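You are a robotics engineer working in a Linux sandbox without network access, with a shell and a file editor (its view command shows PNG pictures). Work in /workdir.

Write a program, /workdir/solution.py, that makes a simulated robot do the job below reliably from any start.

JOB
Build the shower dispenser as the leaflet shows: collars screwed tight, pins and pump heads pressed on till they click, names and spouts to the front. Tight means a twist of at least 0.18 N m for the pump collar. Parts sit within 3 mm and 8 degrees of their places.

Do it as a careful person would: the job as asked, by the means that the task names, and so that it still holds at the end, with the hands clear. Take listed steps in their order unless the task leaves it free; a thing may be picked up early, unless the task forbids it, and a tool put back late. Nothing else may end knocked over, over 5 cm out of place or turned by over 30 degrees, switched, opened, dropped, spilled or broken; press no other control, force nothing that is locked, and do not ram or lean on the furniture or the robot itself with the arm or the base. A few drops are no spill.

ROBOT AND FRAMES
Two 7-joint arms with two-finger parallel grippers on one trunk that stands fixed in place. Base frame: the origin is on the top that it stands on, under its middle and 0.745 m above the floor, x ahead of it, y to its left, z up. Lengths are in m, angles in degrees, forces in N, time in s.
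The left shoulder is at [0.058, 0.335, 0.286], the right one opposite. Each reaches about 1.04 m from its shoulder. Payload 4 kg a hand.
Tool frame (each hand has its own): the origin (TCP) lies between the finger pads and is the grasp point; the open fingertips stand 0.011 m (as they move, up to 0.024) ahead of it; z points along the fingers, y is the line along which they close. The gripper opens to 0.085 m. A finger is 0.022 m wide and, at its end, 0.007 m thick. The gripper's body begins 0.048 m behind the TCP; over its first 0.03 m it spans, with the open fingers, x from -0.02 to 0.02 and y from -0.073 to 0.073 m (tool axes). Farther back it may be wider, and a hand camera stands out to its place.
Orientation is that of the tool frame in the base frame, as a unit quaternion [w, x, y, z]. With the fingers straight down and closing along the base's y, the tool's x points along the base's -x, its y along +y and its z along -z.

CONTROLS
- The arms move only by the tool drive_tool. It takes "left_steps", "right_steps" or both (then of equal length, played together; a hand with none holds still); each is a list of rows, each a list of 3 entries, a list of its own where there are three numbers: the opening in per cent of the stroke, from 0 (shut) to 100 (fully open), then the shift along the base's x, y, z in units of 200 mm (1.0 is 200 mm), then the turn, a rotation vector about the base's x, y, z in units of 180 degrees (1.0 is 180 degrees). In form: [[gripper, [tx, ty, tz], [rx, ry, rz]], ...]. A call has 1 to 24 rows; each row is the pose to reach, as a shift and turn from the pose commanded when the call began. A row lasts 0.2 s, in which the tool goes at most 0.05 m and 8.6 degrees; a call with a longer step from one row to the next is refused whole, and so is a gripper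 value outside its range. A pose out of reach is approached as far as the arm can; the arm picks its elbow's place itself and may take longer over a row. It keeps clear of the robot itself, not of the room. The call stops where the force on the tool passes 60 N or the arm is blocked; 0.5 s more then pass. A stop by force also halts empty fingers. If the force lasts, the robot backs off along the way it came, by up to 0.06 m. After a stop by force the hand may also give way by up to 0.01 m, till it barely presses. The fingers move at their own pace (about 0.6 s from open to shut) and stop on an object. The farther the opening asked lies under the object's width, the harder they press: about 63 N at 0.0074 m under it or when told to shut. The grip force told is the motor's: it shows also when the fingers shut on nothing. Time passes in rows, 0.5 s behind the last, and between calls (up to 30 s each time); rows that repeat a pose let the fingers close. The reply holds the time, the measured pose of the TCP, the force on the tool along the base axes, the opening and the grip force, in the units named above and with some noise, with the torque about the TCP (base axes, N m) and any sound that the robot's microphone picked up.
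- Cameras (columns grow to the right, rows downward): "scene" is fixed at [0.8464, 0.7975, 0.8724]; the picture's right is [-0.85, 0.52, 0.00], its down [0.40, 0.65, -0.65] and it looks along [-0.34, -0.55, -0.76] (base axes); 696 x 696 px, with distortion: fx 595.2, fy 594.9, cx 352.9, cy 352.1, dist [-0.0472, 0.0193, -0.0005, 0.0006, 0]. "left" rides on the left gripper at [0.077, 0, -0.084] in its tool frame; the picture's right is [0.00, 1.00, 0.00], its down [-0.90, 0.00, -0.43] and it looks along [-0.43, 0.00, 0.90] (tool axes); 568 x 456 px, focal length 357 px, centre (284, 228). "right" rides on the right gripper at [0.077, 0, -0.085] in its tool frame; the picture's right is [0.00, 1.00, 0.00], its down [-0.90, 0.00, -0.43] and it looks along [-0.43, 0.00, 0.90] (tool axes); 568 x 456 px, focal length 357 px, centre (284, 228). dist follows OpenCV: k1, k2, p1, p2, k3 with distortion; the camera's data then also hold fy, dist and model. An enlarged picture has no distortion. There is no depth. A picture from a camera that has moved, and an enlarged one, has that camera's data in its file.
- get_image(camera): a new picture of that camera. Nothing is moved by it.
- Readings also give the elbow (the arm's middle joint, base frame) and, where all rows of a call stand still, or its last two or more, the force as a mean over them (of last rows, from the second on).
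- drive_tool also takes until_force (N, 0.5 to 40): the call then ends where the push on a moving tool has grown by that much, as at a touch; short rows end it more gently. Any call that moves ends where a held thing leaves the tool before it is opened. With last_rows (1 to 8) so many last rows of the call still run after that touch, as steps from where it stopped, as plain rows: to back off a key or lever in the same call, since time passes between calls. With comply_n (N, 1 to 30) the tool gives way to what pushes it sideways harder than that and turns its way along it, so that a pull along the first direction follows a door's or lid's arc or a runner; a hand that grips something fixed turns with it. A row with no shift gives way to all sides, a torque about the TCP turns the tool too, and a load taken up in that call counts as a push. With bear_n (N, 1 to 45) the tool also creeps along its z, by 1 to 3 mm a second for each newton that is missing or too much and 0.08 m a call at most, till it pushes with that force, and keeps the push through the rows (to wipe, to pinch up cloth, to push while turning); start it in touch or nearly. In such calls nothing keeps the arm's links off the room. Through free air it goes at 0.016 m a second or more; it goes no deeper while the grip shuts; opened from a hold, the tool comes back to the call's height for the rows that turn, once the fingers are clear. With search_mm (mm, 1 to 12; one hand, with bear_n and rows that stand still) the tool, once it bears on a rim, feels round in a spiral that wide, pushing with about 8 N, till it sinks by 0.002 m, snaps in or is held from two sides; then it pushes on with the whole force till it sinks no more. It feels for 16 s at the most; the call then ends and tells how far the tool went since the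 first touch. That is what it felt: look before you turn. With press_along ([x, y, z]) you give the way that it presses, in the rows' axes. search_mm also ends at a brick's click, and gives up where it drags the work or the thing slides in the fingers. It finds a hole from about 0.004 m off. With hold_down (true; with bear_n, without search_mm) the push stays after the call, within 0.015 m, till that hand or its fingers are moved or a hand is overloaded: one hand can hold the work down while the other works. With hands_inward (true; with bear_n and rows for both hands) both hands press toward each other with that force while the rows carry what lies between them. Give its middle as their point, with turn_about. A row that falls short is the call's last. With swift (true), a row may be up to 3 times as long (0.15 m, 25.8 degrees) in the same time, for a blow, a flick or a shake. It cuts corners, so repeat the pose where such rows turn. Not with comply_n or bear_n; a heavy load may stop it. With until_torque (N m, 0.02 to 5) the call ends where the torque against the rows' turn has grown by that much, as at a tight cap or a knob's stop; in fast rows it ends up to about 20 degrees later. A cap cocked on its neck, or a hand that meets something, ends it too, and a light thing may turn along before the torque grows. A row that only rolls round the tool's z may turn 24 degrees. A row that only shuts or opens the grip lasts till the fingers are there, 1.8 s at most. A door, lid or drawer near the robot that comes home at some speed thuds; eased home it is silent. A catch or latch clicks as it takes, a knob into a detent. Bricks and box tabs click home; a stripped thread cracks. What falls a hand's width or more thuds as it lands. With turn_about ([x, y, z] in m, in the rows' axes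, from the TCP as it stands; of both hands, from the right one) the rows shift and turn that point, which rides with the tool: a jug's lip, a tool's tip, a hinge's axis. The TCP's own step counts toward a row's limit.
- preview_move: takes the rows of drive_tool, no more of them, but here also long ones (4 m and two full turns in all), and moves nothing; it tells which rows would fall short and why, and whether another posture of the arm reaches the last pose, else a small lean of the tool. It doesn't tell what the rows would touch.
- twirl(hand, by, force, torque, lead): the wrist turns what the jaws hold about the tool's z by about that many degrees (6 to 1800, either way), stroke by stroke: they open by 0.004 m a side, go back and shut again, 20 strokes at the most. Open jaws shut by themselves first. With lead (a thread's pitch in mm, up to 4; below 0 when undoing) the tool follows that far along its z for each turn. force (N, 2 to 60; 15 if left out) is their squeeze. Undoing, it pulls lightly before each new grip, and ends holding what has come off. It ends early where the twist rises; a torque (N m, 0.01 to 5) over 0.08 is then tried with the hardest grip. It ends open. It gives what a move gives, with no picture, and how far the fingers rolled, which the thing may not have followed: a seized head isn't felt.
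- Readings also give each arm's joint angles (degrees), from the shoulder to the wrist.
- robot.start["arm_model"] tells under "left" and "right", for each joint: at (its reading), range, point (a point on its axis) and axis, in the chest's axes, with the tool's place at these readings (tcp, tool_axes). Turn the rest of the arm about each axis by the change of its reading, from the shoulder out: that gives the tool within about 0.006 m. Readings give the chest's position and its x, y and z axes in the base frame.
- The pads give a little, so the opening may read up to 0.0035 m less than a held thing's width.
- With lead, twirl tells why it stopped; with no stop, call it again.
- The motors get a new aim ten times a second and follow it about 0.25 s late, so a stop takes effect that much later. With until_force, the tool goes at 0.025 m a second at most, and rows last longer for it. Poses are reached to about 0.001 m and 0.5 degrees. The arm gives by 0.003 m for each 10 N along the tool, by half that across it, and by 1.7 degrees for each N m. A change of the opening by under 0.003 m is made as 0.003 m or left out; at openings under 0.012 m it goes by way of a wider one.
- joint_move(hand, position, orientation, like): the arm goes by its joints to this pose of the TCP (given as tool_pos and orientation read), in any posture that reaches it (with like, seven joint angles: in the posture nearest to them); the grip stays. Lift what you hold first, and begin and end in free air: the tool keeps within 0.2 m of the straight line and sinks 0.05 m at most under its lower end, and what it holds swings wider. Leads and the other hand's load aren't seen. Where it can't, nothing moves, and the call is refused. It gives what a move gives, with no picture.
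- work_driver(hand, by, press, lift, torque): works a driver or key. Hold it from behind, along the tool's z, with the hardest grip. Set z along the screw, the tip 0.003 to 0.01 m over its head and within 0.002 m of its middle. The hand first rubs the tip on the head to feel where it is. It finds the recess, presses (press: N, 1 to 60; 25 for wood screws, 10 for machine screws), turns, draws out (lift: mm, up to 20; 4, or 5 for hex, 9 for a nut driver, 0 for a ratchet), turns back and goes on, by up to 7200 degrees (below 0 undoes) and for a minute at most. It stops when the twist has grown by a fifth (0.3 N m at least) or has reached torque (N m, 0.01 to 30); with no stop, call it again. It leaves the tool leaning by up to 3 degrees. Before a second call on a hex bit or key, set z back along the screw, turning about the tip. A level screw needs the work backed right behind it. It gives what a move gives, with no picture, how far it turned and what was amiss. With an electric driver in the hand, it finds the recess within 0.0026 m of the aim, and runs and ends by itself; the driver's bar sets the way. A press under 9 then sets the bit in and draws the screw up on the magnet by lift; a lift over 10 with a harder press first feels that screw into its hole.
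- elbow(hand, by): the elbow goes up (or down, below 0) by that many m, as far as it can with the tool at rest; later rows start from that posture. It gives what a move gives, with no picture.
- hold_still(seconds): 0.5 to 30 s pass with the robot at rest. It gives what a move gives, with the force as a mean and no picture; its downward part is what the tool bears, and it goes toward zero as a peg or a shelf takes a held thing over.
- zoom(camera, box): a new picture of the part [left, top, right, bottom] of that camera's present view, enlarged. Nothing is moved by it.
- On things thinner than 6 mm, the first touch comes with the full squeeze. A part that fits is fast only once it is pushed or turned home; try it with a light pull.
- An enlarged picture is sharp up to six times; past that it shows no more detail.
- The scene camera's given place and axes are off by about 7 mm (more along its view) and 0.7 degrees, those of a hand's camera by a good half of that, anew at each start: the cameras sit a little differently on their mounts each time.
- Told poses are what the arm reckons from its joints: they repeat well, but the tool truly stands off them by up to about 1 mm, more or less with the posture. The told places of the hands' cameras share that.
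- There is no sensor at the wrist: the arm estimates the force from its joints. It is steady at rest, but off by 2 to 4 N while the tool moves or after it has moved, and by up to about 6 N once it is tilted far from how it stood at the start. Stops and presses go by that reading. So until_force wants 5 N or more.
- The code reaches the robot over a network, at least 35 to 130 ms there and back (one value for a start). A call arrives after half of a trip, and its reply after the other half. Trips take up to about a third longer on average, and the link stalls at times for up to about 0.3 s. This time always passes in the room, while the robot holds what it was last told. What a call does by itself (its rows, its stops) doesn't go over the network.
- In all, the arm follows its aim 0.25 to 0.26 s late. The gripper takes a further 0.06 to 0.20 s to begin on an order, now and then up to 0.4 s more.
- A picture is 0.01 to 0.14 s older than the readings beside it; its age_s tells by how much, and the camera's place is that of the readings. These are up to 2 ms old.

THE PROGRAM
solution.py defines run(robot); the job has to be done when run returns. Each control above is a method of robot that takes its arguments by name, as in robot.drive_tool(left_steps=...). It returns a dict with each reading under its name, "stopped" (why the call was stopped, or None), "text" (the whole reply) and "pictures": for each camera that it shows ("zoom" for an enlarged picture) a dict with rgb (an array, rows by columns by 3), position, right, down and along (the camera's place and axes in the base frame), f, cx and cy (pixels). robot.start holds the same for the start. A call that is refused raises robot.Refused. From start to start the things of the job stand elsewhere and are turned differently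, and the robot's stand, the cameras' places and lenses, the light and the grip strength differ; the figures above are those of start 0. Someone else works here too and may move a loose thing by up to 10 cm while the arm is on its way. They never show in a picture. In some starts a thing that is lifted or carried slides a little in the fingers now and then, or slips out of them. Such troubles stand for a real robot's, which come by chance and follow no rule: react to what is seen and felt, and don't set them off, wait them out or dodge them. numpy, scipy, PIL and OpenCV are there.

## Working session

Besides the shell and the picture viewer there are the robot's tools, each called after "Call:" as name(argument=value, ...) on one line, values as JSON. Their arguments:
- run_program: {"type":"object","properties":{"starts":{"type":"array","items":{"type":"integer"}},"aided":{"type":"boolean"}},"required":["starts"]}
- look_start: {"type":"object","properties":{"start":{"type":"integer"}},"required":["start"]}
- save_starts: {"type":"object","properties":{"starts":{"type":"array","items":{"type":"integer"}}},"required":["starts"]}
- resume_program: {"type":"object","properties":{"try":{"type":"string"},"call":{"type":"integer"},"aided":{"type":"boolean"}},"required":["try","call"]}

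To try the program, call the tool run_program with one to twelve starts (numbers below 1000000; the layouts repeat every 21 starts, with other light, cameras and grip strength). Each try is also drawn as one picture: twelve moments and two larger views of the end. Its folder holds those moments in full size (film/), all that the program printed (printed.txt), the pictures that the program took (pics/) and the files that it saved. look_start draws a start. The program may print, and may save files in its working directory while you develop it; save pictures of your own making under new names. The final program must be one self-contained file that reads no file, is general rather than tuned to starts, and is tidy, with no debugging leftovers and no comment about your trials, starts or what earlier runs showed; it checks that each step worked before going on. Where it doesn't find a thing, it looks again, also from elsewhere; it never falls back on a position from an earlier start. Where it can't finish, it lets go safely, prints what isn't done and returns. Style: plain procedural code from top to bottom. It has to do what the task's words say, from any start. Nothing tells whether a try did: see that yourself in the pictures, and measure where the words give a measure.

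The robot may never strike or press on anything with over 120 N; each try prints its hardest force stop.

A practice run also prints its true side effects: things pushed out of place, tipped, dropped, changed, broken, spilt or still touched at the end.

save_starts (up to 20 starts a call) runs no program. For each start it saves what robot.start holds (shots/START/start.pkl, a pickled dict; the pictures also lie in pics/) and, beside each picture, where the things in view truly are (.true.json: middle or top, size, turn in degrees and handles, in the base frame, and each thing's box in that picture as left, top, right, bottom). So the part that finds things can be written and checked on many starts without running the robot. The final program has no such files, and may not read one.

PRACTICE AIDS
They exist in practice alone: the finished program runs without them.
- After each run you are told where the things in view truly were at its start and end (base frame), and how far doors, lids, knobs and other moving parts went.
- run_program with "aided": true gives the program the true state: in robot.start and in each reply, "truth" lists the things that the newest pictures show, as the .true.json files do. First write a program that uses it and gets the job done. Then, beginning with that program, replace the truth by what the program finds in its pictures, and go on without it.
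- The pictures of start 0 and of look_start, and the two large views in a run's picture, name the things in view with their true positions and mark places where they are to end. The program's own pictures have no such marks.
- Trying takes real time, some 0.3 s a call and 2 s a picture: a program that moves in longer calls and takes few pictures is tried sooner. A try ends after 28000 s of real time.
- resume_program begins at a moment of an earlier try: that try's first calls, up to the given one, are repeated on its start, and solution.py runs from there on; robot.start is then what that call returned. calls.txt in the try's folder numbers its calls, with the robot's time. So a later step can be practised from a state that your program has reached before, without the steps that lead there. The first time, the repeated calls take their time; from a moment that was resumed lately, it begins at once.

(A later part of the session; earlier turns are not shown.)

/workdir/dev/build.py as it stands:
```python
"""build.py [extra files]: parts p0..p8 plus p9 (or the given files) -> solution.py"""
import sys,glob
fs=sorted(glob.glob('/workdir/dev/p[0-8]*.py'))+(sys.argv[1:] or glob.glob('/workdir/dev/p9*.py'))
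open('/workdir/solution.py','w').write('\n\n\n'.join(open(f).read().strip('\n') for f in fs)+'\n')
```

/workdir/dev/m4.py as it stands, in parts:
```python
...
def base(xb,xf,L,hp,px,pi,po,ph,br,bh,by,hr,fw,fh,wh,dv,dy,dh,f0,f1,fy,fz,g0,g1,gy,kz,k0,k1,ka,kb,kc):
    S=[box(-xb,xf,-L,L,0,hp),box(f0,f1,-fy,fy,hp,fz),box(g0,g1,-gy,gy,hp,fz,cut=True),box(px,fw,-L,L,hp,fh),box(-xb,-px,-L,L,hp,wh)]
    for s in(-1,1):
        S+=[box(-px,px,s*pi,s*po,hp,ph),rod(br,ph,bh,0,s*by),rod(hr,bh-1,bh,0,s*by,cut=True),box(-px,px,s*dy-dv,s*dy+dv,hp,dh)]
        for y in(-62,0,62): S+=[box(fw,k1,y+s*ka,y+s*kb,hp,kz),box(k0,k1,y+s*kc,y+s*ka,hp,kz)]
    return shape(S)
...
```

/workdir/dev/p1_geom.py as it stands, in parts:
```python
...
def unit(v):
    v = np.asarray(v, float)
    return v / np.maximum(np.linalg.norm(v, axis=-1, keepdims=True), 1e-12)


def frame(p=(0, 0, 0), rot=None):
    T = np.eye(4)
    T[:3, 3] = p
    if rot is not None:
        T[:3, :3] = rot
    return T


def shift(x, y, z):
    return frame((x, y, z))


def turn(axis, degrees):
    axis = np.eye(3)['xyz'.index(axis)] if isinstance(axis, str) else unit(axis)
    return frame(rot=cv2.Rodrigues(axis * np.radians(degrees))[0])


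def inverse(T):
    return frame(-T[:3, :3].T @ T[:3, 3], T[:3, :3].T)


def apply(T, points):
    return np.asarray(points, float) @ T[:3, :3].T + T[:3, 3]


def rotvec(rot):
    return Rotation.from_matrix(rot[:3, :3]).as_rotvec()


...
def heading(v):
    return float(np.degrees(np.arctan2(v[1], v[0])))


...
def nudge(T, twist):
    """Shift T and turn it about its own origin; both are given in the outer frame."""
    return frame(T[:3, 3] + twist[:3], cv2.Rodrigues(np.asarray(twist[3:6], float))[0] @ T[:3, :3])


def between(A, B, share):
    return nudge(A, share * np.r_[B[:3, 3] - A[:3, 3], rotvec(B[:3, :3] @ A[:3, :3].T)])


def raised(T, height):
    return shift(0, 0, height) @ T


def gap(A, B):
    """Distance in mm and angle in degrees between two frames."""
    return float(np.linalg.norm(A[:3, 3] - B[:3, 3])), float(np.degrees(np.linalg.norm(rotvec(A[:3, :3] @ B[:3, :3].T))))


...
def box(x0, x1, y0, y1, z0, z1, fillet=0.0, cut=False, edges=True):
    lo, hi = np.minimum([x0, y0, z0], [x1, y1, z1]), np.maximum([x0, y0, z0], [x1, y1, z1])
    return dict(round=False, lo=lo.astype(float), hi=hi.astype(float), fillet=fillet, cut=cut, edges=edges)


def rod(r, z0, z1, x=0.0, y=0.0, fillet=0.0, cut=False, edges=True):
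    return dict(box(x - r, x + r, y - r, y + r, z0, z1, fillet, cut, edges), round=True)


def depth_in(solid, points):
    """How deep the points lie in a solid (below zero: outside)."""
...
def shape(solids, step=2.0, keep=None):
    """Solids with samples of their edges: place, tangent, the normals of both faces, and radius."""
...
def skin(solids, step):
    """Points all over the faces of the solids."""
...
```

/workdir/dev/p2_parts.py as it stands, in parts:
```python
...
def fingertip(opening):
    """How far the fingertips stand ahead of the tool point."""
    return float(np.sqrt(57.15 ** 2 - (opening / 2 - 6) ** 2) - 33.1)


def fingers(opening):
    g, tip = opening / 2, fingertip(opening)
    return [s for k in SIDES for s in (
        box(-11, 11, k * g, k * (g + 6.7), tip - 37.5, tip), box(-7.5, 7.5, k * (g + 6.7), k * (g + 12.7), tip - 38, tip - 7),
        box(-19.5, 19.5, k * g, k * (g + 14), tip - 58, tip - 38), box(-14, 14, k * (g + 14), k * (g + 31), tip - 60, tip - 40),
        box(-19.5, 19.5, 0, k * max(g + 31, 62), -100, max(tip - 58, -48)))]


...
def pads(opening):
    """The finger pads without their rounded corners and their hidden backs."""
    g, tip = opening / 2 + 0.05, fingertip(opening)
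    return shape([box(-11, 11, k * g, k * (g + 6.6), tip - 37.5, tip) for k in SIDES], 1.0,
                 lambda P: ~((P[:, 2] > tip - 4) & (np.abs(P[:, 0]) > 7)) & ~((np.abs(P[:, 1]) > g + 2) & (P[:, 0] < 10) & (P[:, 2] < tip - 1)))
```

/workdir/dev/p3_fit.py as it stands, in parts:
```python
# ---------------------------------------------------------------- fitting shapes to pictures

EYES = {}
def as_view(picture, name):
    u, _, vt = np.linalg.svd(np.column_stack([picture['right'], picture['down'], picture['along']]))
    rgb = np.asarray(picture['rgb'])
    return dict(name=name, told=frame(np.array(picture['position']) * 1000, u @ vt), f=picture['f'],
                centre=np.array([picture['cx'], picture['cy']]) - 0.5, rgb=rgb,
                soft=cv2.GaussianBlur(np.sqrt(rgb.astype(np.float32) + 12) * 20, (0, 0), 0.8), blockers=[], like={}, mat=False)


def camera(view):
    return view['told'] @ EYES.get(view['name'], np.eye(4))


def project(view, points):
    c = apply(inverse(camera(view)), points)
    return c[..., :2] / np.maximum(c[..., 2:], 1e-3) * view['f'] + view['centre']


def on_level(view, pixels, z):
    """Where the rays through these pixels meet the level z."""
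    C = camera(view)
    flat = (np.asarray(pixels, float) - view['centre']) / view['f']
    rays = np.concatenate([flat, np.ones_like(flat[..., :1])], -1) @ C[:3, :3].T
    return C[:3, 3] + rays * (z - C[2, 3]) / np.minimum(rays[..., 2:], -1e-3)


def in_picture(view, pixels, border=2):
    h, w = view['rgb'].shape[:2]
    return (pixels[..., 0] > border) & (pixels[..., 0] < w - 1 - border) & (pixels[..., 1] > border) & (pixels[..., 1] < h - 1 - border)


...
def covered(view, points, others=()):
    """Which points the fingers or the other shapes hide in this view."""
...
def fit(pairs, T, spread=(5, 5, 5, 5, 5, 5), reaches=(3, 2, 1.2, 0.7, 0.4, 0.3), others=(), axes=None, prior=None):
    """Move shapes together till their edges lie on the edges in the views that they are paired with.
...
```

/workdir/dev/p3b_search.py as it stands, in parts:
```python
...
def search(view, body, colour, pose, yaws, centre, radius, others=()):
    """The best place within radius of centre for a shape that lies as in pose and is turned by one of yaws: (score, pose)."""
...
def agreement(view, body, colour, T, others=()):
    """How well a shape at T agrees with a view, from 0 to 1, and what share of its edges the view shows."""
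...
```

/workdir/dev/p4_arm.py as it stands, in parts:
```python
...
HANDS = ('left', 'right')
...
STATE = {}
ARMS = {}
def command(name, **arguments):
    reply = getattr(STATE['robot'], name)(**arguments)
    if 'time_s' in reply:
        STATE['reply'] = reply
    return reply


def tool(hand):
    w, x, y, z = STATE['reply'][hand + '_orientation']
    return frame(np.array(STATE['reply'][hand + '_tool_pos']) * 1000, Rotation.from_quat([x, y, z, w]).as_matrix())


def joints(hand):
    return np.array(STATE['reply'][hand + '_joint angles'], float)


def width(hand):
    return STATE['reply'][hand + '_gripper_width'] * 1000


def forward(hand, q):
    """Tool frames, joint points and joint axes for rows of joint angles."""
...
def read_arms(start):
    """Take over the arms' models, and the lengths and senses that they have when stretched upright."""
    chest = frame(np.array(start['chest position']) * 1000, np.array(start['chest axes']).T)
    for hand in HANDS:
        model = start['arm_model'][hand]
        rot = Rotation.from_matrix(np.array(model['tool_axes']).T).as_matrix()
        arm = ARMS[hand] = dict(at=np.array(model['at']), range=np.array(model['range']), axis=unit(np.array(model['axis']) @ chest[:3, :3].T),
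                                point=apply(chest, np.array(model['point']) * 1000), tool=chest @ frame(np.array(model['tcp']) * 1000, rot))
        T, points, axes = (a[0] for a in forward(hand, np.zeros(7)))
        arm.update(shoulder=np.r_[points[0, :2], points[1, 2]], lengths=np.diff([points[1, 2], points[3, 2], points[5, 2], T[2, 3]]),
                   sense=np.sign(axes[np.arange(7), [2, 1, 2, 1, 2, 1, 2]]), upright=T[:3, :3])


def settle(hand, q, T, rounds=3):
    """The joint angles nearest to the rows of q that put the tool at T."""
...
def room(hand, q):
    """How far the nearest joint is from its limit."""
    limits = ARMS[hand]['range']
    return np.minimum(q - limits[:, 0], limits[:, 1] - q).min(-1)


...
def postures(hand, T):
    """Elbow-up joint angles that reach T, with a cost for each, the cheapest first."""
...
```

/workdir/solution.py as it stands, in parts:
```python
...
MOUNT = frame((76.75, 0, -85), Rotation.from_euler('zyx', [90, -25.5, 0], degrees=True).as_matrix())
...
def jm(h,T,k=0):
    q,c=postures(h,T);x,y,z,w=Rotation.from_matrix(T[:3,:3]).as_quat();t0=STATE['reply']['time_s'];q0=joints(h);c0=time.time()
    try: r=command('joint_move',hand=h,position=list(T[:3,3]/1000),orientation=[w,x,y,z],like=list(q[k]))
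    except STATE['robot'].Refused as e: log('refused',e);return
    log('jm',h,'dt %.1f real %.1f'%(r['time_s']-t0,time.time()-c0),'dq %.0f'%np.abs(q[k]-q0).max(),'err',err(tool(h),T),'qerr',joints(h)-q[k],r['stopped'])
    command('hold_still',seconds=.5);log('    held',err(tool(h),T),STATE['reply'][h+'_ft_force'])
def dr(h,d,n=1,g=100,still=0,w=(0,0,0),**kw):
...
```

```bash
cd /workdir; cat > dev/p5_move.py <<'E'
# ---------------------------------------------------------------- what stands where

FIXED = {}
PARTS = []
CLOUDS = {}
TABLE = [box(-1500, 1500, -1500, 1500, -100, 0)], np.eye(4)


def standing(*skip):
    """Solids and poses of all that is known to stand on the table, but for the given parts and their holders."""
    rest_of_kit = [p for p in PARTS if not any(p is s for s in skip)]
    return (list(FIXED.values()) + [(p['body']['solids'], p['pose']) for p in rest_of_kit if p['pose'] is not None]
            + [p['holder'] for p in rest_of_kit if p['holder']])


def support(point):
    """The height of the mat or the table under a point."""
    if 'mat' in FIXED and depth_in(MAT['solids'][0], apply(inverse(FIXED['mat'][1]), point) * [1, 1, 0] - [0, 0, 1]) > 0:
        return MAT_TOP
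    return 0.0


def arm_points(hand, q):
    """Points along the upper arm, the forearm and the wrist for rows of joint angles."""
    T, points, _ = forward(hand, q)
    knots = [points[:, 1], points[:, 3], points[:, 5], T[:, :3, 3] - 200 * T[:, :3, 2]]
    spans = (np.linspace(0.35, 1, 7), np.linspace(0.1, 1, 8), np.linspace(0.3, 1, 3))
    return np.concatenate([a + k * (b - a) for a, b, span in zip(knots, knots[1:], spans) for k in span])


def arm_solids(hand):
    links = [box(x - 45, x + 45, y - 45, y + 45, z - 45, z + 45) for x, y, z in arm_points(hand, joints(hand))]
    return [(links, np.eye(4)), (HAND + fingers(width(hand)), tool(hand))]


def obstacles(hand, part=None):
    """All that the hand has to keep clear of while it holds or grips the part."""
    columns = [rod(50, 0, 330, *arm['shoulder'][:2]) for arm in ARMS.values()]
    own_holder = [part['holder']] if part and part['holder'] else []
    return standing(part) + own_holder + [TABLE, (TRUNK, np.eye(4)), (columns, np.eye(4))] + arm_solids(HANDS[hand == 'left'])


def hand_cloud(opening):
    """Points on the gripper in the tool frame, each with the room that it needs."""
    key = round(opening * 2) / 2
    if key not in CLOUDS:
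        solids = fingers(key)
        tips = [s for s in solids if s['hi'][2] > fingertip(key) - 10]
        groups = (skin(tips, 3.5), 0), (skin([s for s in solids if s['hi'][2] < fingertip(key) - 10], 8), 2), (skin(HAND, 12), 6)
        CLOUDS[key] = np.vstack([np.column_stack([points, np.full(len(points), need)]) for points, need in groups])
    return CLOUDS[key]


def clearance(cloud, world, enough=25.0):
    """The least room between points, each with its need, and the solids of the world; enough at the most."""
    least = enough
    for solids, T in world:
        solids = [s for s in solids if not s['cut']]
        bounds = dict(round=False, lo=np.min([s['lo'] for s in solids], 0), hi=np.max([s['hi'] for s in solids], 0))
        top = apply(T, list(itertools.product(*zip(bounds['lo'], bounds['hi']))))[:, 2].max()
        near = cloud[cloud[:, 2] - cloud[:, 3] < top + least]
        local = apply(inverse(T), near[:, :3])
        close = -depth_in(bounds, local) - near[:, 3] < least
        if close.any():
            least = min(least, *((-depth_in(s, local[close]) - near[close, 3]).min() for s in solids))
    return float(least)


def placed(cloud, poses):
    return np.vstack([np.column_stack([apply(T, cloud[:, :3]), cloud[:, 3]]) for T in poses])


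def arm_cloud(hand, q):
    points = arm_points(hand, q)
    return np.column_stack([points, np.full(len(points), 60)])


# ---------------------------------------------------------------- moving

def drive(hand, poses, **options):
    """Lead the tool through the poses, one a row. Gives why it was stopped, or None."""
    arm = ARMS[hand]
    for first in range(0, len(poses), 24):
        aim, chunk = arm['aim'], poses[first:first + 24]
        rows = [[float(np.clip(arm['opening'] / STROKE * 100, 0, 100)), ((T[:3, 3] - aim[:3, 3]) / 200).tolist(),
                 (rotvec(T[:3, :3] @ aim[:3, :3].T) / np.pi).tolist()] for T in chunk]
        stopped = command('drive_tool', **{hand + '_steps': rows}, **options)['stopped']
        arm['aim'] = tool(hand) if stopped else chunk[-1]
        if stopped:
            return stopped
    return None


def glide(hand, T, pace=35.0, **options):
    """Go straight to T, by pace mm a row."""
    start = ARMS[hand]['aim']
    far, turned = gap(start, T)
    count = int(max(far / pace, turned / 7)) + 1
    return drive(hand, [between(start, T, (k + 1) / count) for k in range(count)], **options)


def set_opening(hand, opening):
    ARMS[hand]['opening'] = float(np.clip(opening, 0, STROKE))
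    drive(hand, [ARMS[hand]['aim']])


def swing(hand, q, halvings=2):
    """Go by the joints to the posture q, in halves where the whole way is refused. Gives why it was stopped, or None."""
    T = forward(hand, q)[0][0]
    x, y, z, w = Rotation.from_matrix(T[:3, :3]).as_quat()
    try:
        stopped = command('joint_move', hand=hand, position=(T[:3, 3] / 1000).tolist(), orientation=[w, x, y, z], like=q.tolist())['stopped']
    except STATE['robot'].Refused:
        if not halvings:
            return 'refused'
        return swing(hand, (q + joints(hand)) / 2, halvings - 1) or swing(hand, q, halvings - 1)
    ARMS[hand]['aim'] = tool(hand) if stopped else T
    return stopped


def lifted(hand, q, level):
    """The posture like q with the tool at the level, drawn in toward the shoulder as far as its reach asks."""
    arm, T = ARMS[hand], forward(hand, q)[0][0]
    if level < T[2, 3] + 1:
        return q
    goal = raised(T, level - T[2, 3])
    wrist = goal[:3, 3] - arm['lengths'][2] * goal[:3, 2] - arm['shoulder']
    spare = np.sqrt(max((arm['lengths'][:2].sum() - 10) ** 2 - wrist[2] ** 2, 0)) - np.linalg.norm(wrist[:2])
    goal[:2, 3] += min(spare, 0) * unit(wrist[:2])
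    for share in (0.33, 0.67, 1):
        q = settle(hand, np.atleast_2d(q), between(T, goal, share), 2)[0]
    return q


def way_room(hand, a, b, cloud, world):
    """The least room on the way by the joints from posture a to posture b."""
    path = a + np.linspace(0, 1, int(np.abs(b - a).max() / 3) + 4)[:, None] * (b - a)
    if room(hand, path).min() < 1:
        return -100.0
    least = clearance(arm_cloud(hand, path), world)
    return least if least < 0 else min(least, clearance(placed(cloud, forward(hand, path)[0]), world))


def travel(hand, T, part=None):
    """Bring the tool to T over all that is known, with the part that it holds. Tells whether it got there."""
    world, here, start = obstacles(hand, part), tool(hand), joints(hand)
    cloud = hand_cloud(width(hand))[::3]
    if part:
        points = apply(part['grip'], skin(part['body']['solids'], 8))
        cloud = np.vstack([cloud, np.column_stack([points, np.zeros(len(points))])])
    far, turned = gap(here, T)
    if far < 90 and turned < 25:
        end = settle(hand, start[None], T)[0]
        if room(hand, end) > 8 and way_room(hand, start, end, cloud, world) > (2 if far < 25 else 6):
            return not glide(hand, T)
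    options, costs = postures(hand, T)
    options = options[np.argsort(costs + np.abs(options - start).max(1) / 150)]
    options = [q for q in options[:12] if clearance(arm_cloud(hand, q), world) > 0][:4]
    best, route = 2.0, None
    for level, end in itertools.product((0, 110, 145) * bool(part) + (180, 220, 270, 330, 400, 480), options):
        a, b = lifted(hand, start, level), lifted(hand, end, level)
        least = way_room(hand, a, b, cloud, world)
        if least > best and min(way_room(hand, start, a, cloud, world), way_room(hand, b, end, cloud, world)) > -6:
            best, route = least, (a, b)
            if least > 16:
                break
    if route is None:
        return False
    if route[0] is not start and glide(hand, forward(hand, route[0])[0][0]):
        return False
    if swing(hand, route[1]):
        return False
    return not (gap(ARMS[hand]['aim'], T)[0] > 0.5 and glide(hand, T))


def park(hand):
    """Take an arm up and aside, out of the other arm's way and of the scene camera's view."""
    shoulder = ARMS[hand]['shoulder']
    T = shift(shoulder[0], shoulder[1], 430) @ turn('z', 70 * np.sign(shoulder[1])) @ shift(340, 0, 0) @ turn('z', 180) @ DOWN
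    return gap(tool(hand), T)[0] < 5 or travel(hand, T)
E
cat > dev/p6_look.py <<'E'
# ---------------------------------------------------------------- looking

LENSES = {}
SURE, LIKELY = 0.72, 0.55


def lens(name):
    """A camera's whole view as the camera stands now, without a new picture."""
    return dict(LENSES[name], told=tool(name) @ MOUNT) if name in HANDS else LENSES[name]


def snap(name, points=None):
    """A new picture without distortion: the part of the view round the points, or all of it."""
    if not STATE['steady']:
        command('hold_still', seconds=0.5)
    whole = lens(name)
    size = np.array(whole['rgb'].shape[1::-1], float)
    middle, half = size / 2, size / 2
    if points is not None:
        pixels = np.clip(project(whole, points), 0, size)
        half = size / 2 * np.clip((np.ptp(pixels, axis=0) / size).max() + 0.04, 1 / 6, 1)
        middle = np.clip((pixels.min(0) + pixels.max(0)) / 2, half, size - half)
    corners = np.r_[middle - half, middle + half].round().astype(int).tolist()
    view = as_view(command('zoom', camera=name, box=corners)['pictures']['zoom'], name)
    if name in HANDS:
        view['tool'] = frame(tool(name)[:3, 3], view['told'][:3, :3] @ MOUNT[:3, :3].T)
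        view.update(told=view['tool'] @ MOUNT, blockers=[(fingers(width(name)), view['tool'])])
    else:
        view['blockers'] = arm_solids('left') + arm_solids('right') + [(TRUNK, np.eye(4))]
    if 'mat' in FIXED:
        h, w = view['rgb'].shape[:2]
        ground = on_level(view, np.stack(np.meshgrid(np.arange(0, w, 8), np.arange(0, h, 8)), -1), MAT_TOP - 1)
        view['mat'] = depth_in(MAT['solids'][0], apply(inverse(FIXED['mat'][1]), ground)) > 0
    return view


def around(body, T, margin=6):
    """The corners of a box round a shape."""
    return apply(T, list(itertools.product(*zip(body['lo'] - margin, body['hi'] + margin))))


def correct_eye(view, seen, true):
    """Set a camera's mount right by a thing that it saw at one pose and that truly has another."""
    EYES[view['name']] = inverse(view['told']) @ true @ inverse(seen) @ camera(view)


def calibrate(hand):
    """Find how a hand's camera sits, from where it sees the finger pads at three openings."""
    pairs = []
    for opening in (30, 58, STROKE):
        set_opening(hand, opening)
        shown = pads(width(hand))
        view = snap(hand, around(shown, tool(hand), 5))
        pairs.append((dict(view, blockers=[]), pads(width(hand))))
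    T = view['tool']
    starts = sorted(itertools.product((-5, 0, 5), repeat=3), key=np.linalg.norm)
    trials = [fit(pairs[1:], nudge(T, np.r_[camera(view)[:3, :3] @ d, 0, 0, 0]), (6, 6, 6, 0.5, 0.5, 0.5), (3, 2, 1.5, 1, 0.6, 0.4), prior=T)
              for d in starts]
    seen, share, _ = fit(pairs, max(trials, key=lambda t: t[1])[0], (8, 8, 8, 1, 1, 1), (1, 0.7, 0.5, 0.4, 0.3, 0.3, 0.3), prior=T)
    correct_eye(view, seen, T)
    return share > 0.55


def viewpoints(hand, point, distance, leans=(20, 0, 35)):
    """Tool poses from which the hand's camera looks at a point, the easiest to reach first."""
    world, found = obstacles(hand), []
    for lean, yaw in itertools.product(leans, range(0, 360, 30)):
        T = shift(*point) @ turn('z', yaw) @ DOWN @ turn('y', lean) @ inverse(MOUNT @ shift(0, 0, distance))
        q, cost = postures(hand, T)
        if len(q) and clearance(np.vstack([placed(hand_cloud(STROKE)[::3], [T]), arm_cloud(hand, q[0])]), world) > 15:
            if not covered(dict(name=hand, told=T @ MOUNT, blockers=[]), np.array([point]) + [0, 0, 30], [FIXED['leaflet']])[0]:
                found.append((cost[0] + np.abs(q[0] - joints(hand)).max() / 100 + leans.index(lean) * 0.7, T))
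    return [T for _, T in sorted(found, key=lambda f: f[0])]


def look_from(point, distance, skip=0, leans=(20, 0, 35)):
    """Bring a hand's camera over a point, passing over the easiest views if told to. Gives the hand, or None."""
    for hand in sorted(HANDS, key=lambda h: abs(np.linalg.norm(ARMS[h]['shoulder'][:2] - point[:2]) - 450) - 150 * (h == STATE['busy'])):
        poses = viewpoints(hand, point, distance, leans)
        for T in (poses[skip:] + poses[:skip])[:3]:
            if use(hand) and travel(hand, T):
                return hand
    return None


def use(hand):
    """Make a hand the working one, and park the other."""
    STATE['busy'] = hand
    return park(HANDS[hand == 'left'])


def set_base(T):
    WORK[:] = T
    FIXED['base'] = BASE['solids'] + STOPS, T


WORK = np.eye(4)


def find_workplace():
    """Find the mat, the dispenser's base and the leaflet, and set the scene camera right by the base."""
    view = snap('scene')
    score, mat = search(view, MAT, 'mat', shift(0, 0, MAT_TOP), range(0, 180, 3), np.array([400.0, 0]), 550)
    if score < 0.5:
        return False
    mat = fit([(view, MAT)], mat, (30, 30, 0, 0, 0, 5), (15, 10, 6, 4, 3))[0]
    near = snap('scene', around(MAT, mat, 0) * [0.6, 0.6, 1] + apply(mat, MAT['core']) * [0.4, 0.4, 0])
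    tries = []
    for way in (mat, mat @ shift(*MAT['core']) @ turn('z', 180) @ shift(*-MAT['core'])):
        T = search(near, BASE, 'paper', shift(0, 0, MAT_TOP), heading(way[:, 0]) + np.arange(-12, 13, 4), apply(way, BASE['core']), 60)[1]
        if T is not None:
            T = fit([(near, BASE)], T, (9, 9, 0, 0, 0, 3), (4, 3, 2, 2, 1.5, 1))[0]
            tries.append((agreement(near, BASE, 'paper', T)[0], way, T))
    score, mat, seen = max(tries, key=lambda t: t[0], default=(0, None, None))
    if score < LIKELY:
        return False
    close = snap('scene', around(BASE, seen))
    seen = fit([(close, BASE)], seen, (9, 9, 20, 1, 1, 2), (2, 2, 1.5, 1.2, 1, 0.7, 0.5, 0.5))[0]
    set_base(seen)
    FIXED['mat'] = MAT['solids'], mat
    if not find_leaflet(view):
        return False
    for attempt in range(3):
        hand = look_from(apply(WORK, BASE['core']), 300, 3 * attempt)
        if hand:
            above = snap(hand, around(BASE, WORK, 25))
            T = search(above, BASE, 'paper', shift(0, 0, MAT_TOP), heading(WORK[:, 0]) + np.arange(-4, 5, 2), apply(WORK, BASE['core']), 45)[1]
            if T is not None:
                T = fit([(above, BASE)], T, (9, 9, 2, 0.1, 0.1, 3), (4, 3, 2, 1.5, 1, 0.7, 0.5, 0.4))[0]
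                if agreement(above, BASE, 'paper', T)[0] > LIKELY:
                    break
    else:
        return False
    set_base(shift(T[0, 3], T[1, 3], MAT_TOP) @ turn('z', heading(T[:, 0])))
    correct_eye(close, seen, WORK)
    mat = shift(*(WORK @ inverse(seen) @ mat)[:2, 3], MAT_TOP) @ turn('z', heading(WORK[:, 0]))
    FIXED['mat'] = MAT['solids'], fit([(view, MAT)], mat, (20, 20, 0, 0, 0, 3), (12, 8, 5, 3, 2))[0]
    return find_leaflet(view)


def find_leaflet(view):
    FIXED.pop('leaflet', None)
    score, T = search(view, LEAFLET, 'paper', LEANING, heading(WORK[:, 0]) + np.arange(-24, 25, 2), apply(WORK, [-200, 0, 0]), 140)
    if score < 0.5:
        return False
    FIXED['leaflet'] = [box(-14, 3, -214, 214, -5, 302)], fit([(view, LEAFLET)], T, (20, 20, 0, 0, 0, 5), (10, 7, 5, 4, 3))[0]
    return True


def refine(view, part, way, T, reach=3.0):
    """Fit a part that lies in the given way to a view: its pose, how well it agrees, and how much of it shows."""
    others, lean = standing(part), 4 if part['turns'] == 0 and abs(T[2, 2]) < 0.9 else 0.2
    T = fit([(view, way['body'])], T, (5, 5, 0.4, lean, lean, 8), reach * np.array([1, 0.8, 0.6, 0.4, 0.25]).clip(0.4 / reach), others)[0]
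    return (T, *agreement(view, way['body'], part['colour'], T, others))


def put_down(part, way, T):
    """Note that a part lies at T."""
    part.update(pose=T, rest=way)
    if way['holder']:
        part['holder'] = way['holder'], T


def seek(part, view, centre, radius):
    """Search a view for a part within radius of centre, and make sure of it in an enlarged picture."""
    others, eye, best = standing(part), camera(view)[:3, 3], (LIKELY, None, None)
    size = np.linalg.norm(part['body']['hi'] - part['body']['lo'])
    for way in part['rests']:
        upright = abs(way['pose'][2, 2]) > 0.99
        yaws = [0] if upright and part['turns'] == 0 else np.arange(0, 360 / (part['turns'] if upright else 1), 7.5)
        count = int(radius / max(0.6 * size, 45)) + 1
        steps = radius * (2 * np.arange(count) + 1 - count) / count
        tiles = [centre[:2] + d for d in itertools.product(steps, repeat=2)]
        hits = [search(view, way['body'], part['colour'], raised(way['pose'], 8), yaws, c, radius / count, others) for c in tiles
                if in_picture(view, project(view, np.r_[c, 30]), -view['f'] * 1.5 * radius / count / eye[2])]
        for score, T in sorted(hits, key=lambda h: -h[0])[:3]:
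            if score < 0.42:
                break
            core = apply(T, part['core'])
            T = shift(*(eye - core) * (support(core) - 8) / (eye[2] - core[2])) @ T
            T, score, shown = refine(view, part, way, T, max(size / 40, 2))
            if score > 0.35 and shown > 0.4:
                close = snap(view['name'], around(way['body'], T))
                T, score, shown = refine(close, part, way, T, 2)
                points = apply(T, skin(part['body']['solids'], 6))
                if score > best[0] and shown > 0.4 and clearance(np.column_stack([points, np.zeros(len(points))]), others) > -4:
                    best = score, way, T
                if best[0] > SURE:
                    break
        if best[0] > SURE:
            break
    if best[1] is not None:
        put_down(part, best[1], best[2])
    return best[1] is not None


def scene_views():
    """Overlapping enlarged views of the mat and the table round it, each with its middle."""
    for y in (0, -300, 300):
        middle = apply(WORK, [40, y, 0])
        yield snap('scene', middle + np.array(list(itertools.product((-190, 190), repeat=2))) @ WORK[:3, :2].T), middle


def survey(parts):
    """Look for the parts with the scene camera, the big ones first."""
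    if park('left') and park('right'):
        view = snap('scene', apply(WORK, list(itertools.product((-250, 220), (-560, 420), (0,)))))
        for part in sorted(parts, key=lambda p: -np.prod(p['body']['hi'] - p['body']['lo']) * (1 + 9 * (p['kind'] == 'bottle'))):
            seek(part, view, apply(WORK, [0, -60, 0]), 540)
E
python - <<'E'
s=open('/workdir/dev/p4_arm.py').read()
s=s.replace("""        STATE['reply'] = reply
""","""        STATE.update(reply=reply, steady=name == 'hold_still')
""").replace("upright=T[:3, :3])","upright=T[:3, :3], aim=tool(hand), opening=STROKE)")
open('/workdir/dev/p4_arm.py','w').write(s)
E
cat > dev/x0.py <<'E'
import pickle as _pk,time as _tm,sys as _sys,traceback as _tb
np.set_printoptions(precision=2,suppress=True,linewidth=170)
_LOG=open('log.txt','w');_N=dict(calls=0,pic=0,depth=0)
def six(T): return np.r_[T[:3,3],Rotation.from_matrix(T[:3,:3]).as_euler('xyz',degrees=True)]
def log(*a): print('%4d %6.1f'%(_N['calls'],STATE['reply']['time_s']),' '*_N['depth'],*a,file=_LOG,flush=True)
def _s(v):
    if isinstance(v,dict): return v.get('name') or ('{'+','.join('%s:%s'%(k,_s(x)) for k,x in v.items() if k not in('body','holder','solids'))+'}' if 'P' not in v else 'body')
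    if isinstance(v,np.ndarray) and v.shape==(4,4): return 'W'+str(six(inverse(WORK)@v).round(1))
    if isinstance(v,(tuple,list)): return '('+','.join(_s(x) for x in v[:6])+')'
    if isinstance(v,float): return '%.2f'%v
    return str(v)
def _trace(name):
    f=globals()[name]
    def g(*a,**k):
        t=_tm.process_time();_N['depth']+=1
        try: r=f(*a,**k)
        finally: _N['depth']-=1
        log(name,' '.join(_s(x) for x in a),'->',_s(r),'cpu%.1f'%(_tm.process_time()-t));return r
    globals()[name]=g
_command=command
def command(name,**k):
    _N['calls']+=1
    try: r=_command(name,**k)
    except STATE['robot'].Refused as e: log('REFUSED',name,e);raise
    extra={a:b for a,b in r.items() if not a.startswith(('left_','right_','chest')) and a not in('text','pictures','time_s','truth') and b}
    if extra and name!='zoom': log('##',name,extra,[r[h+'_ft_force'] for h in HANDS if h==STATE['busy']])
    return r
_snap=snap
def snap(*a):
    v=_snap(*a);_N['pic']+=1;v['id']=_N['pic']
    _pk.dump(dict(view={k:x for k,x in v.items() if k not in('soft','rgb','like')},jpg=cv2.imencode('.jpg',v['rgb'],[1,96,cv2.IMWRITE_JPEG_SAMPLING_FACTOR,cv2.IMWRITE_JPEG_SAMPLING_FACTOR_444])[1],call=_N['calls'],state=_state(),reply={k:x for k,x in STATE['reply'].items() if k!='pictures'}),open('v%03d.pkl'%v['id'],'wb'))
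    log('snap',v['name'],'#%d'%v['id'],'f%.0f'%v['f']);return v
def _state():
    return dict(EYES=dict(EYES),FIXED=dict(FIXED),WORK=WORK.copy(),ARMS={h:dict(a) for h,a in ARMS.items()},busy=STATE['busy'],parts=[dict({k:x for k,x in p.items() if k not in KINDS[p['kind']] and k!='rest'},rest=None if p['rest'] is None else [i for i,w in enumerate(p['rests']) if w is p['rest']]) for p in PARTS])
def _parts():
    for p in PARTS: log(p['name'],_s(p['pose']),[i for i,w in enumerate(p['rests']) if w is p['rest']],p['done'])
E
cat > dev/x1.py <<'E'
for _n in 'calibrate travel swing look_from find_workplace find_leaflet refine seek survey'.split(): _trace(_n)
def run(robot):
    STATE.update(robot=robot,reply=robot.start,steady=False,busy='left');read_arms(robot.start)
    LENSES.update({n:as_view(p,n) for n,p in robot.start['pictures'].items()});PARTS[:]=kit()
    for h in HANDS: glide(h,raised(tool(h),430-tool(h)[2,3]))
    for h in HANDS: park(h)
    for h in HANDS: calibrate(h);log(six(EYES[h]))
    if find_workplace():
        log(six(WORK),six(EYES['scene']),_s(FIXED['mat'][1]),_s(FIXED['leaflet'][1]))
        survey(PARTS);_parts();snap('scene')
        for y in(-260,0,260):
            h=look_from(apply(WORK,[60,y,0]),400)
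            if h: snap(h)
    print('cpu',_tm.process_time())
E
python dev/build.py dev/x0.py dev/x1.py; python -c "import solution"; rm -f log.txt
```

```text
(no output)
```

Call:
run_program(starts=[1,6,8])

```text
start 1: the program ran to its end; ended at 196 s after 67 calls; force stops 0; side effects: none; picture: runs/011_start1/film.png
truly, at the start (base frame, m): refill bottle middle [0.45, -0.047, 0.064], turned 90.0 degrees; name plate middle [0.655, -0.129, 0.027], turned 90.0 degrees; dosing pump middle [0.45, 0.385, 0.078], turned 90.0 degrees; refill bottle middle [0.486, -0.249, 0.022], turned -24.0 degrees; name plate middle [0.655, 0.035, 0.027], turned 90.0 degrees; dosing pump middle [0.45, 0.467, 0.078], turned 90.0 degrees; refill bottle middle [0.45, 0.035, 0.064], turned 90.0 degrees; name plate middle [0.655, -0.047, 0.027], turned 90.0 degrees; dosing pump middle [0.45, 0.549, 0.078], turned 90.0 degrees; locking bar middle [0.64, 0.21, 0.025], turned 90.0 degrees; drip trough middle [0.518, -0.05, 0.02], turned 90.0 degrees; drip grid middle [0.592, -0.05, 0.023], turned 90.0 degrees; pump collar middle [0.515, 0.385, 0.022], turned 90.0 degrees; pump head middle [0.594, 0.385, 0.021], turned 90.0 degrees; pump collar middle [0.497, 0.464, 0.022], turned -174.0 degrees; pump head middle [0.594, 0.467, 0.021], turned 90.0 degrees
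truly, at the end (base frame, m): refill bottle middle [0.45, -0.047, 0.064], turned 90.0 degrees; name plate middle [0.655, -0.129, 0.027], turned 90.0 degrees; dosing pump middle [0.45, 0.385, 0.078], turned 90.0 degrees; refill bottle middle [0.486, -0.249, 0.022], turned -24.0 degrees; name plate middle [0.655, 0.035, 0.027], turned 90.0 degrees; dosing pump middle [0.45, 0.467, 0.078], turned 90.0 degrees; refill bottle middle [0.45, 0.035, 0.064], turned 90.0 degrees; name plate middle [0.655, -0.047, 0.027], turned 90.0 degrees; dosing pump middle [0.45, 0.549, 0.078], turned 90.0 degrees; locking bar middle [0.64, 0.21, 0.025], turned 90.0 degrees; drip trough middle [0.518, -0.05, 0.02], turned 90.0 degrees; drip grid middle [0.592, -0.05, 0.023], turned 90.0 degrees; pump collar middle [0.515, 0.385, 0.022], turned 90.0 degrees; pump head middle [0.594, 0.385, 0.021], turned 90.0 degrees; pump collar middle [0.497, 0.464, 0.022], turned -174.0 degrees; pump head middle [0.594, 0.467, 0.021], turned 90.0 degrees
solution.py:1072: UserWarning: Gimbal lock detected. Setting third angle to zero since it is not possible to uniquely determine all angles.
  if isinstance(v,dict): return v.get('name') or ('{'+','.join('%s:%s'%(k,_s(x)) for k,x in v.items() if k not in('body','holder','solids'))+'}' if 'P' not in v else 'body')
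solution.py:1083: UserWarning: Gimbal lock detected. Setting third angle to zero since it is not possible to uniquely determine all angles.
  log(name,' '.join(_s(x) for x in a),'->',_s(r),'cpu%.1f'%(_tm.process_time()-t));return r
cpu 138.426039367

start 6: the program ran to its end; ended at 195 s after 73 calls; force stops 0; side effects: none; picture: runs/011_start6/film.png
truly, at the start (base frame, m): refill bottle middle [0.208, -0.047, 0.064], turned 17.0 degrees; name plate middle [0.301, -0.272, 0.027], turned 45.0 degrees; dosing pump middle [0.52, 0.237, 0.078], turned 45.0 degrees; refill bottle middle [0.075, -0.214, 0.022], turned 66.0 degrees; name plate middle [0.417, -0.156, 0.027], turned 45.0 degrees; dosing pump middle [0.578, 0.295, 0.078], turned 45.0 degrees; refill bottle middle [0.26, 0.018, 0.064], turned 88.0 degrees; name plate middle [0.359, -0.214, 0.027], turned 45.0 degrees; dosing pump middle [0.636, 0.353, 0.078], turned 45.0 degrees; locking bar middle [0.53, -0.021, 0.025], turned 45.0 degrees; drip trough middle [0.26, -0.119, 0.02], turned 45.0 degrees; drip grid middle [0.313, -0.171, 0.023], turned 45.0 degrees; pump collar middle [0.566, 0.191, 0.022], turned 45.0 degrees; pump head middle [0.623, 0.154, 0.021], turned -170.0 degrees; pump collar middle [0.624, 0.249, 0.022], turned 45.0 degrees; pump head middle [0.679, 0.193, 0.021], turned 45.0 degrees
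truly, at the end (base frame, m): refill bottle middle [0.208, -0.047, 0.064], turned 17.0 degrees; name plate middle [0.301, -0.272, 0.027], turned 45.0 degrees; dosing pump middle [0.52, 0.237, 0.078], turned 45.0 degrees; refill bottle middle [0.075, -0.214, 0.022], turned 66.0 degrees; name plate middle [0.417, -0.156, 0.027], turned 45.0 degrees; dosing pump middle [0.578, 0.295, 0.078], turned 45.0 degrees; refill bottle middle [0.26, 0.018, 0.064], turned 88.0 degrees; name plate middle [0.359, -0.214, 0.027], turned 45.0 degrees; dosing pump middle [0.636, 0.353, 0.078], turned 45.0 degrees; locking bar middle [0.53, -0.021, 0.025], turned 45.0 degrees; drip trough middle [0.26, -0.119, 0.02], turned 45.0 degrees; drip grid middle [0.313, -0.171, 0.023], turned 45.0 degrees; pump collar middle [0.566, 0.191, 0.022], turned 45.0 degrees; pump head middle [0.623, 0.154, 0.021], turned -170.0 degrees; pump collar middle [0.624, 0.249, 0.022], turned 45.0 degrees; pump head middle [0.679, 0.193, 0.021], turned 45.0 degrees
solution.py:1072: UserWarning: Gimbal lock detected. Setting third angle to zero since it is not possible to uniquely determine all angles.
  if isinstance(v,dict): return v.get('name') or ('{'+','.join('%s:%s'%(k,_s(x)) for k,x in v.items() if k not in('body','holder','solids'))+'}' if 'P' not in v else 'body')
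solution.py:1083: UserWarning: Gimbal lock detected. Setting third angle to zero since it is not possible to uniquely determine all angles.
  log(name,' '.join(_s(x) for x in a),'->',_s(r),'cpu%.1f'%(_tm.process_time()-t));return r
cpu 134.757563148

start 8: the program ran to its end; ended at 186 s after 69 calls; force stops 0; side effects: none; picture: runs/011_start8/film.png
truly, at the start (base frame, m): refill bottle middle [0.091, -0.227, 0.022], turned -132.0 degrees; name plate middle [0.301, -0.272, 0.027], turned 45.0 degrees; dosing pump middle [0.52, 0.237, 0.078], turned 45.0 degrees; refill bottle middle [0.095, -0.126, 0.064], turned 46.0 degrees; name plate middle [0.417, -0.156, 0.027], turned 45.0 degrees; dosing pump middle [0.578, 0.295, 0.078], turned 45.0 degrees; refill bottle middle [0.272, -0.011, 0.064], turned 45.0 degrees; name plate middle [0.359, -0.214, 0.027], turned 45.0 degrees; dosing pump middle [0.636, 0.353, 0.078], turned 45.0 degrees; locking bar middle [0.53, -0.021, 0.025], turned 45.0 degrees; drip trough middle [0.26, -0.119, 0.02], turned 45.0 degrees; drip grid middle [0.313, -0.171, 0.023], turned 45.0 degrees; pump collar middle [0.566, 0.191, 0.022], turned 45.0 degrees; pump head middle [0.61, 0.139, 0.021], turned 122.0 degrees; pump collar middle [0.624, 0.249, 0.022], turned 45.0 degrees; pump head middle [0.679, 0.193, 0.021], turned 45.0 degrees
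truly, at the end (base frame, m): refill bottle middle [0.091, -0.227, 0.022], turned -132.0 degrees; name plate middle [0.301, -0.272, 0.027], turned 45.0 degrees; dosing pump middle [0.52, 0.237, 0.078], turned 45.0 degrees; refill bottle middle [0.095, -0.126, 0.064], turned 46.0 degrees; name plate middle [0.417, -0.156, 0.027], turned 45.0 degrees; dosing pump middle [0.578, 0.295, 0.078], turned 45.0 degrees; refill bottle middle [0.272, -0.011, 0.064], turned 45.0 degrees; name plate middle [0.359, -0.214, 0.027], turned 45.0 degrees; dosing pump middle [0.636, 0.353, 0.078], turned 45.0 degrees; locking bar middle [0.53, -0.021, 0.025], turned 45.0 degrees; drip trough middle [0.26, -0.119, 0.02], turned 45.0 degrees; drip grid middle [0.313, -0.171, 0.023], turned 45.0 degrees; pump collar middle [0.566, 0.191, 0.022], turned 45.0 degrees; pump head middle [0.61, 0.139, 0.021], turned 122.0 degrees; pump collar middle [0.624, 0.249, 0.022], turned 45.0 degrees; pump head middle [0.679, 0.193, 0.021], turned 45.0 degrees
solution.py:1072: UserWarning: Gimbal lock detected. Setting third angle to zero since it is not possible to uniquely determine all angles.
  if isinstance(v,dict): return v.get('name') or ('{'+','.join('%s:%s'%(k,_s(x)) for k,x in v.items() if k not in('body','holder','solids'))+'}' if 'P' not in v else 'body')
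solution.py:1083: UserWarning: Gimbal lock detected. Setting third angle to zero since it is not possible to uniquely determine all angles.
  log(name,' '.join(_s(x) for x in a),'->',_s(r),'cpu%.1f'%(_tm.process_time()-t));return r
cpu 129.82733891
```

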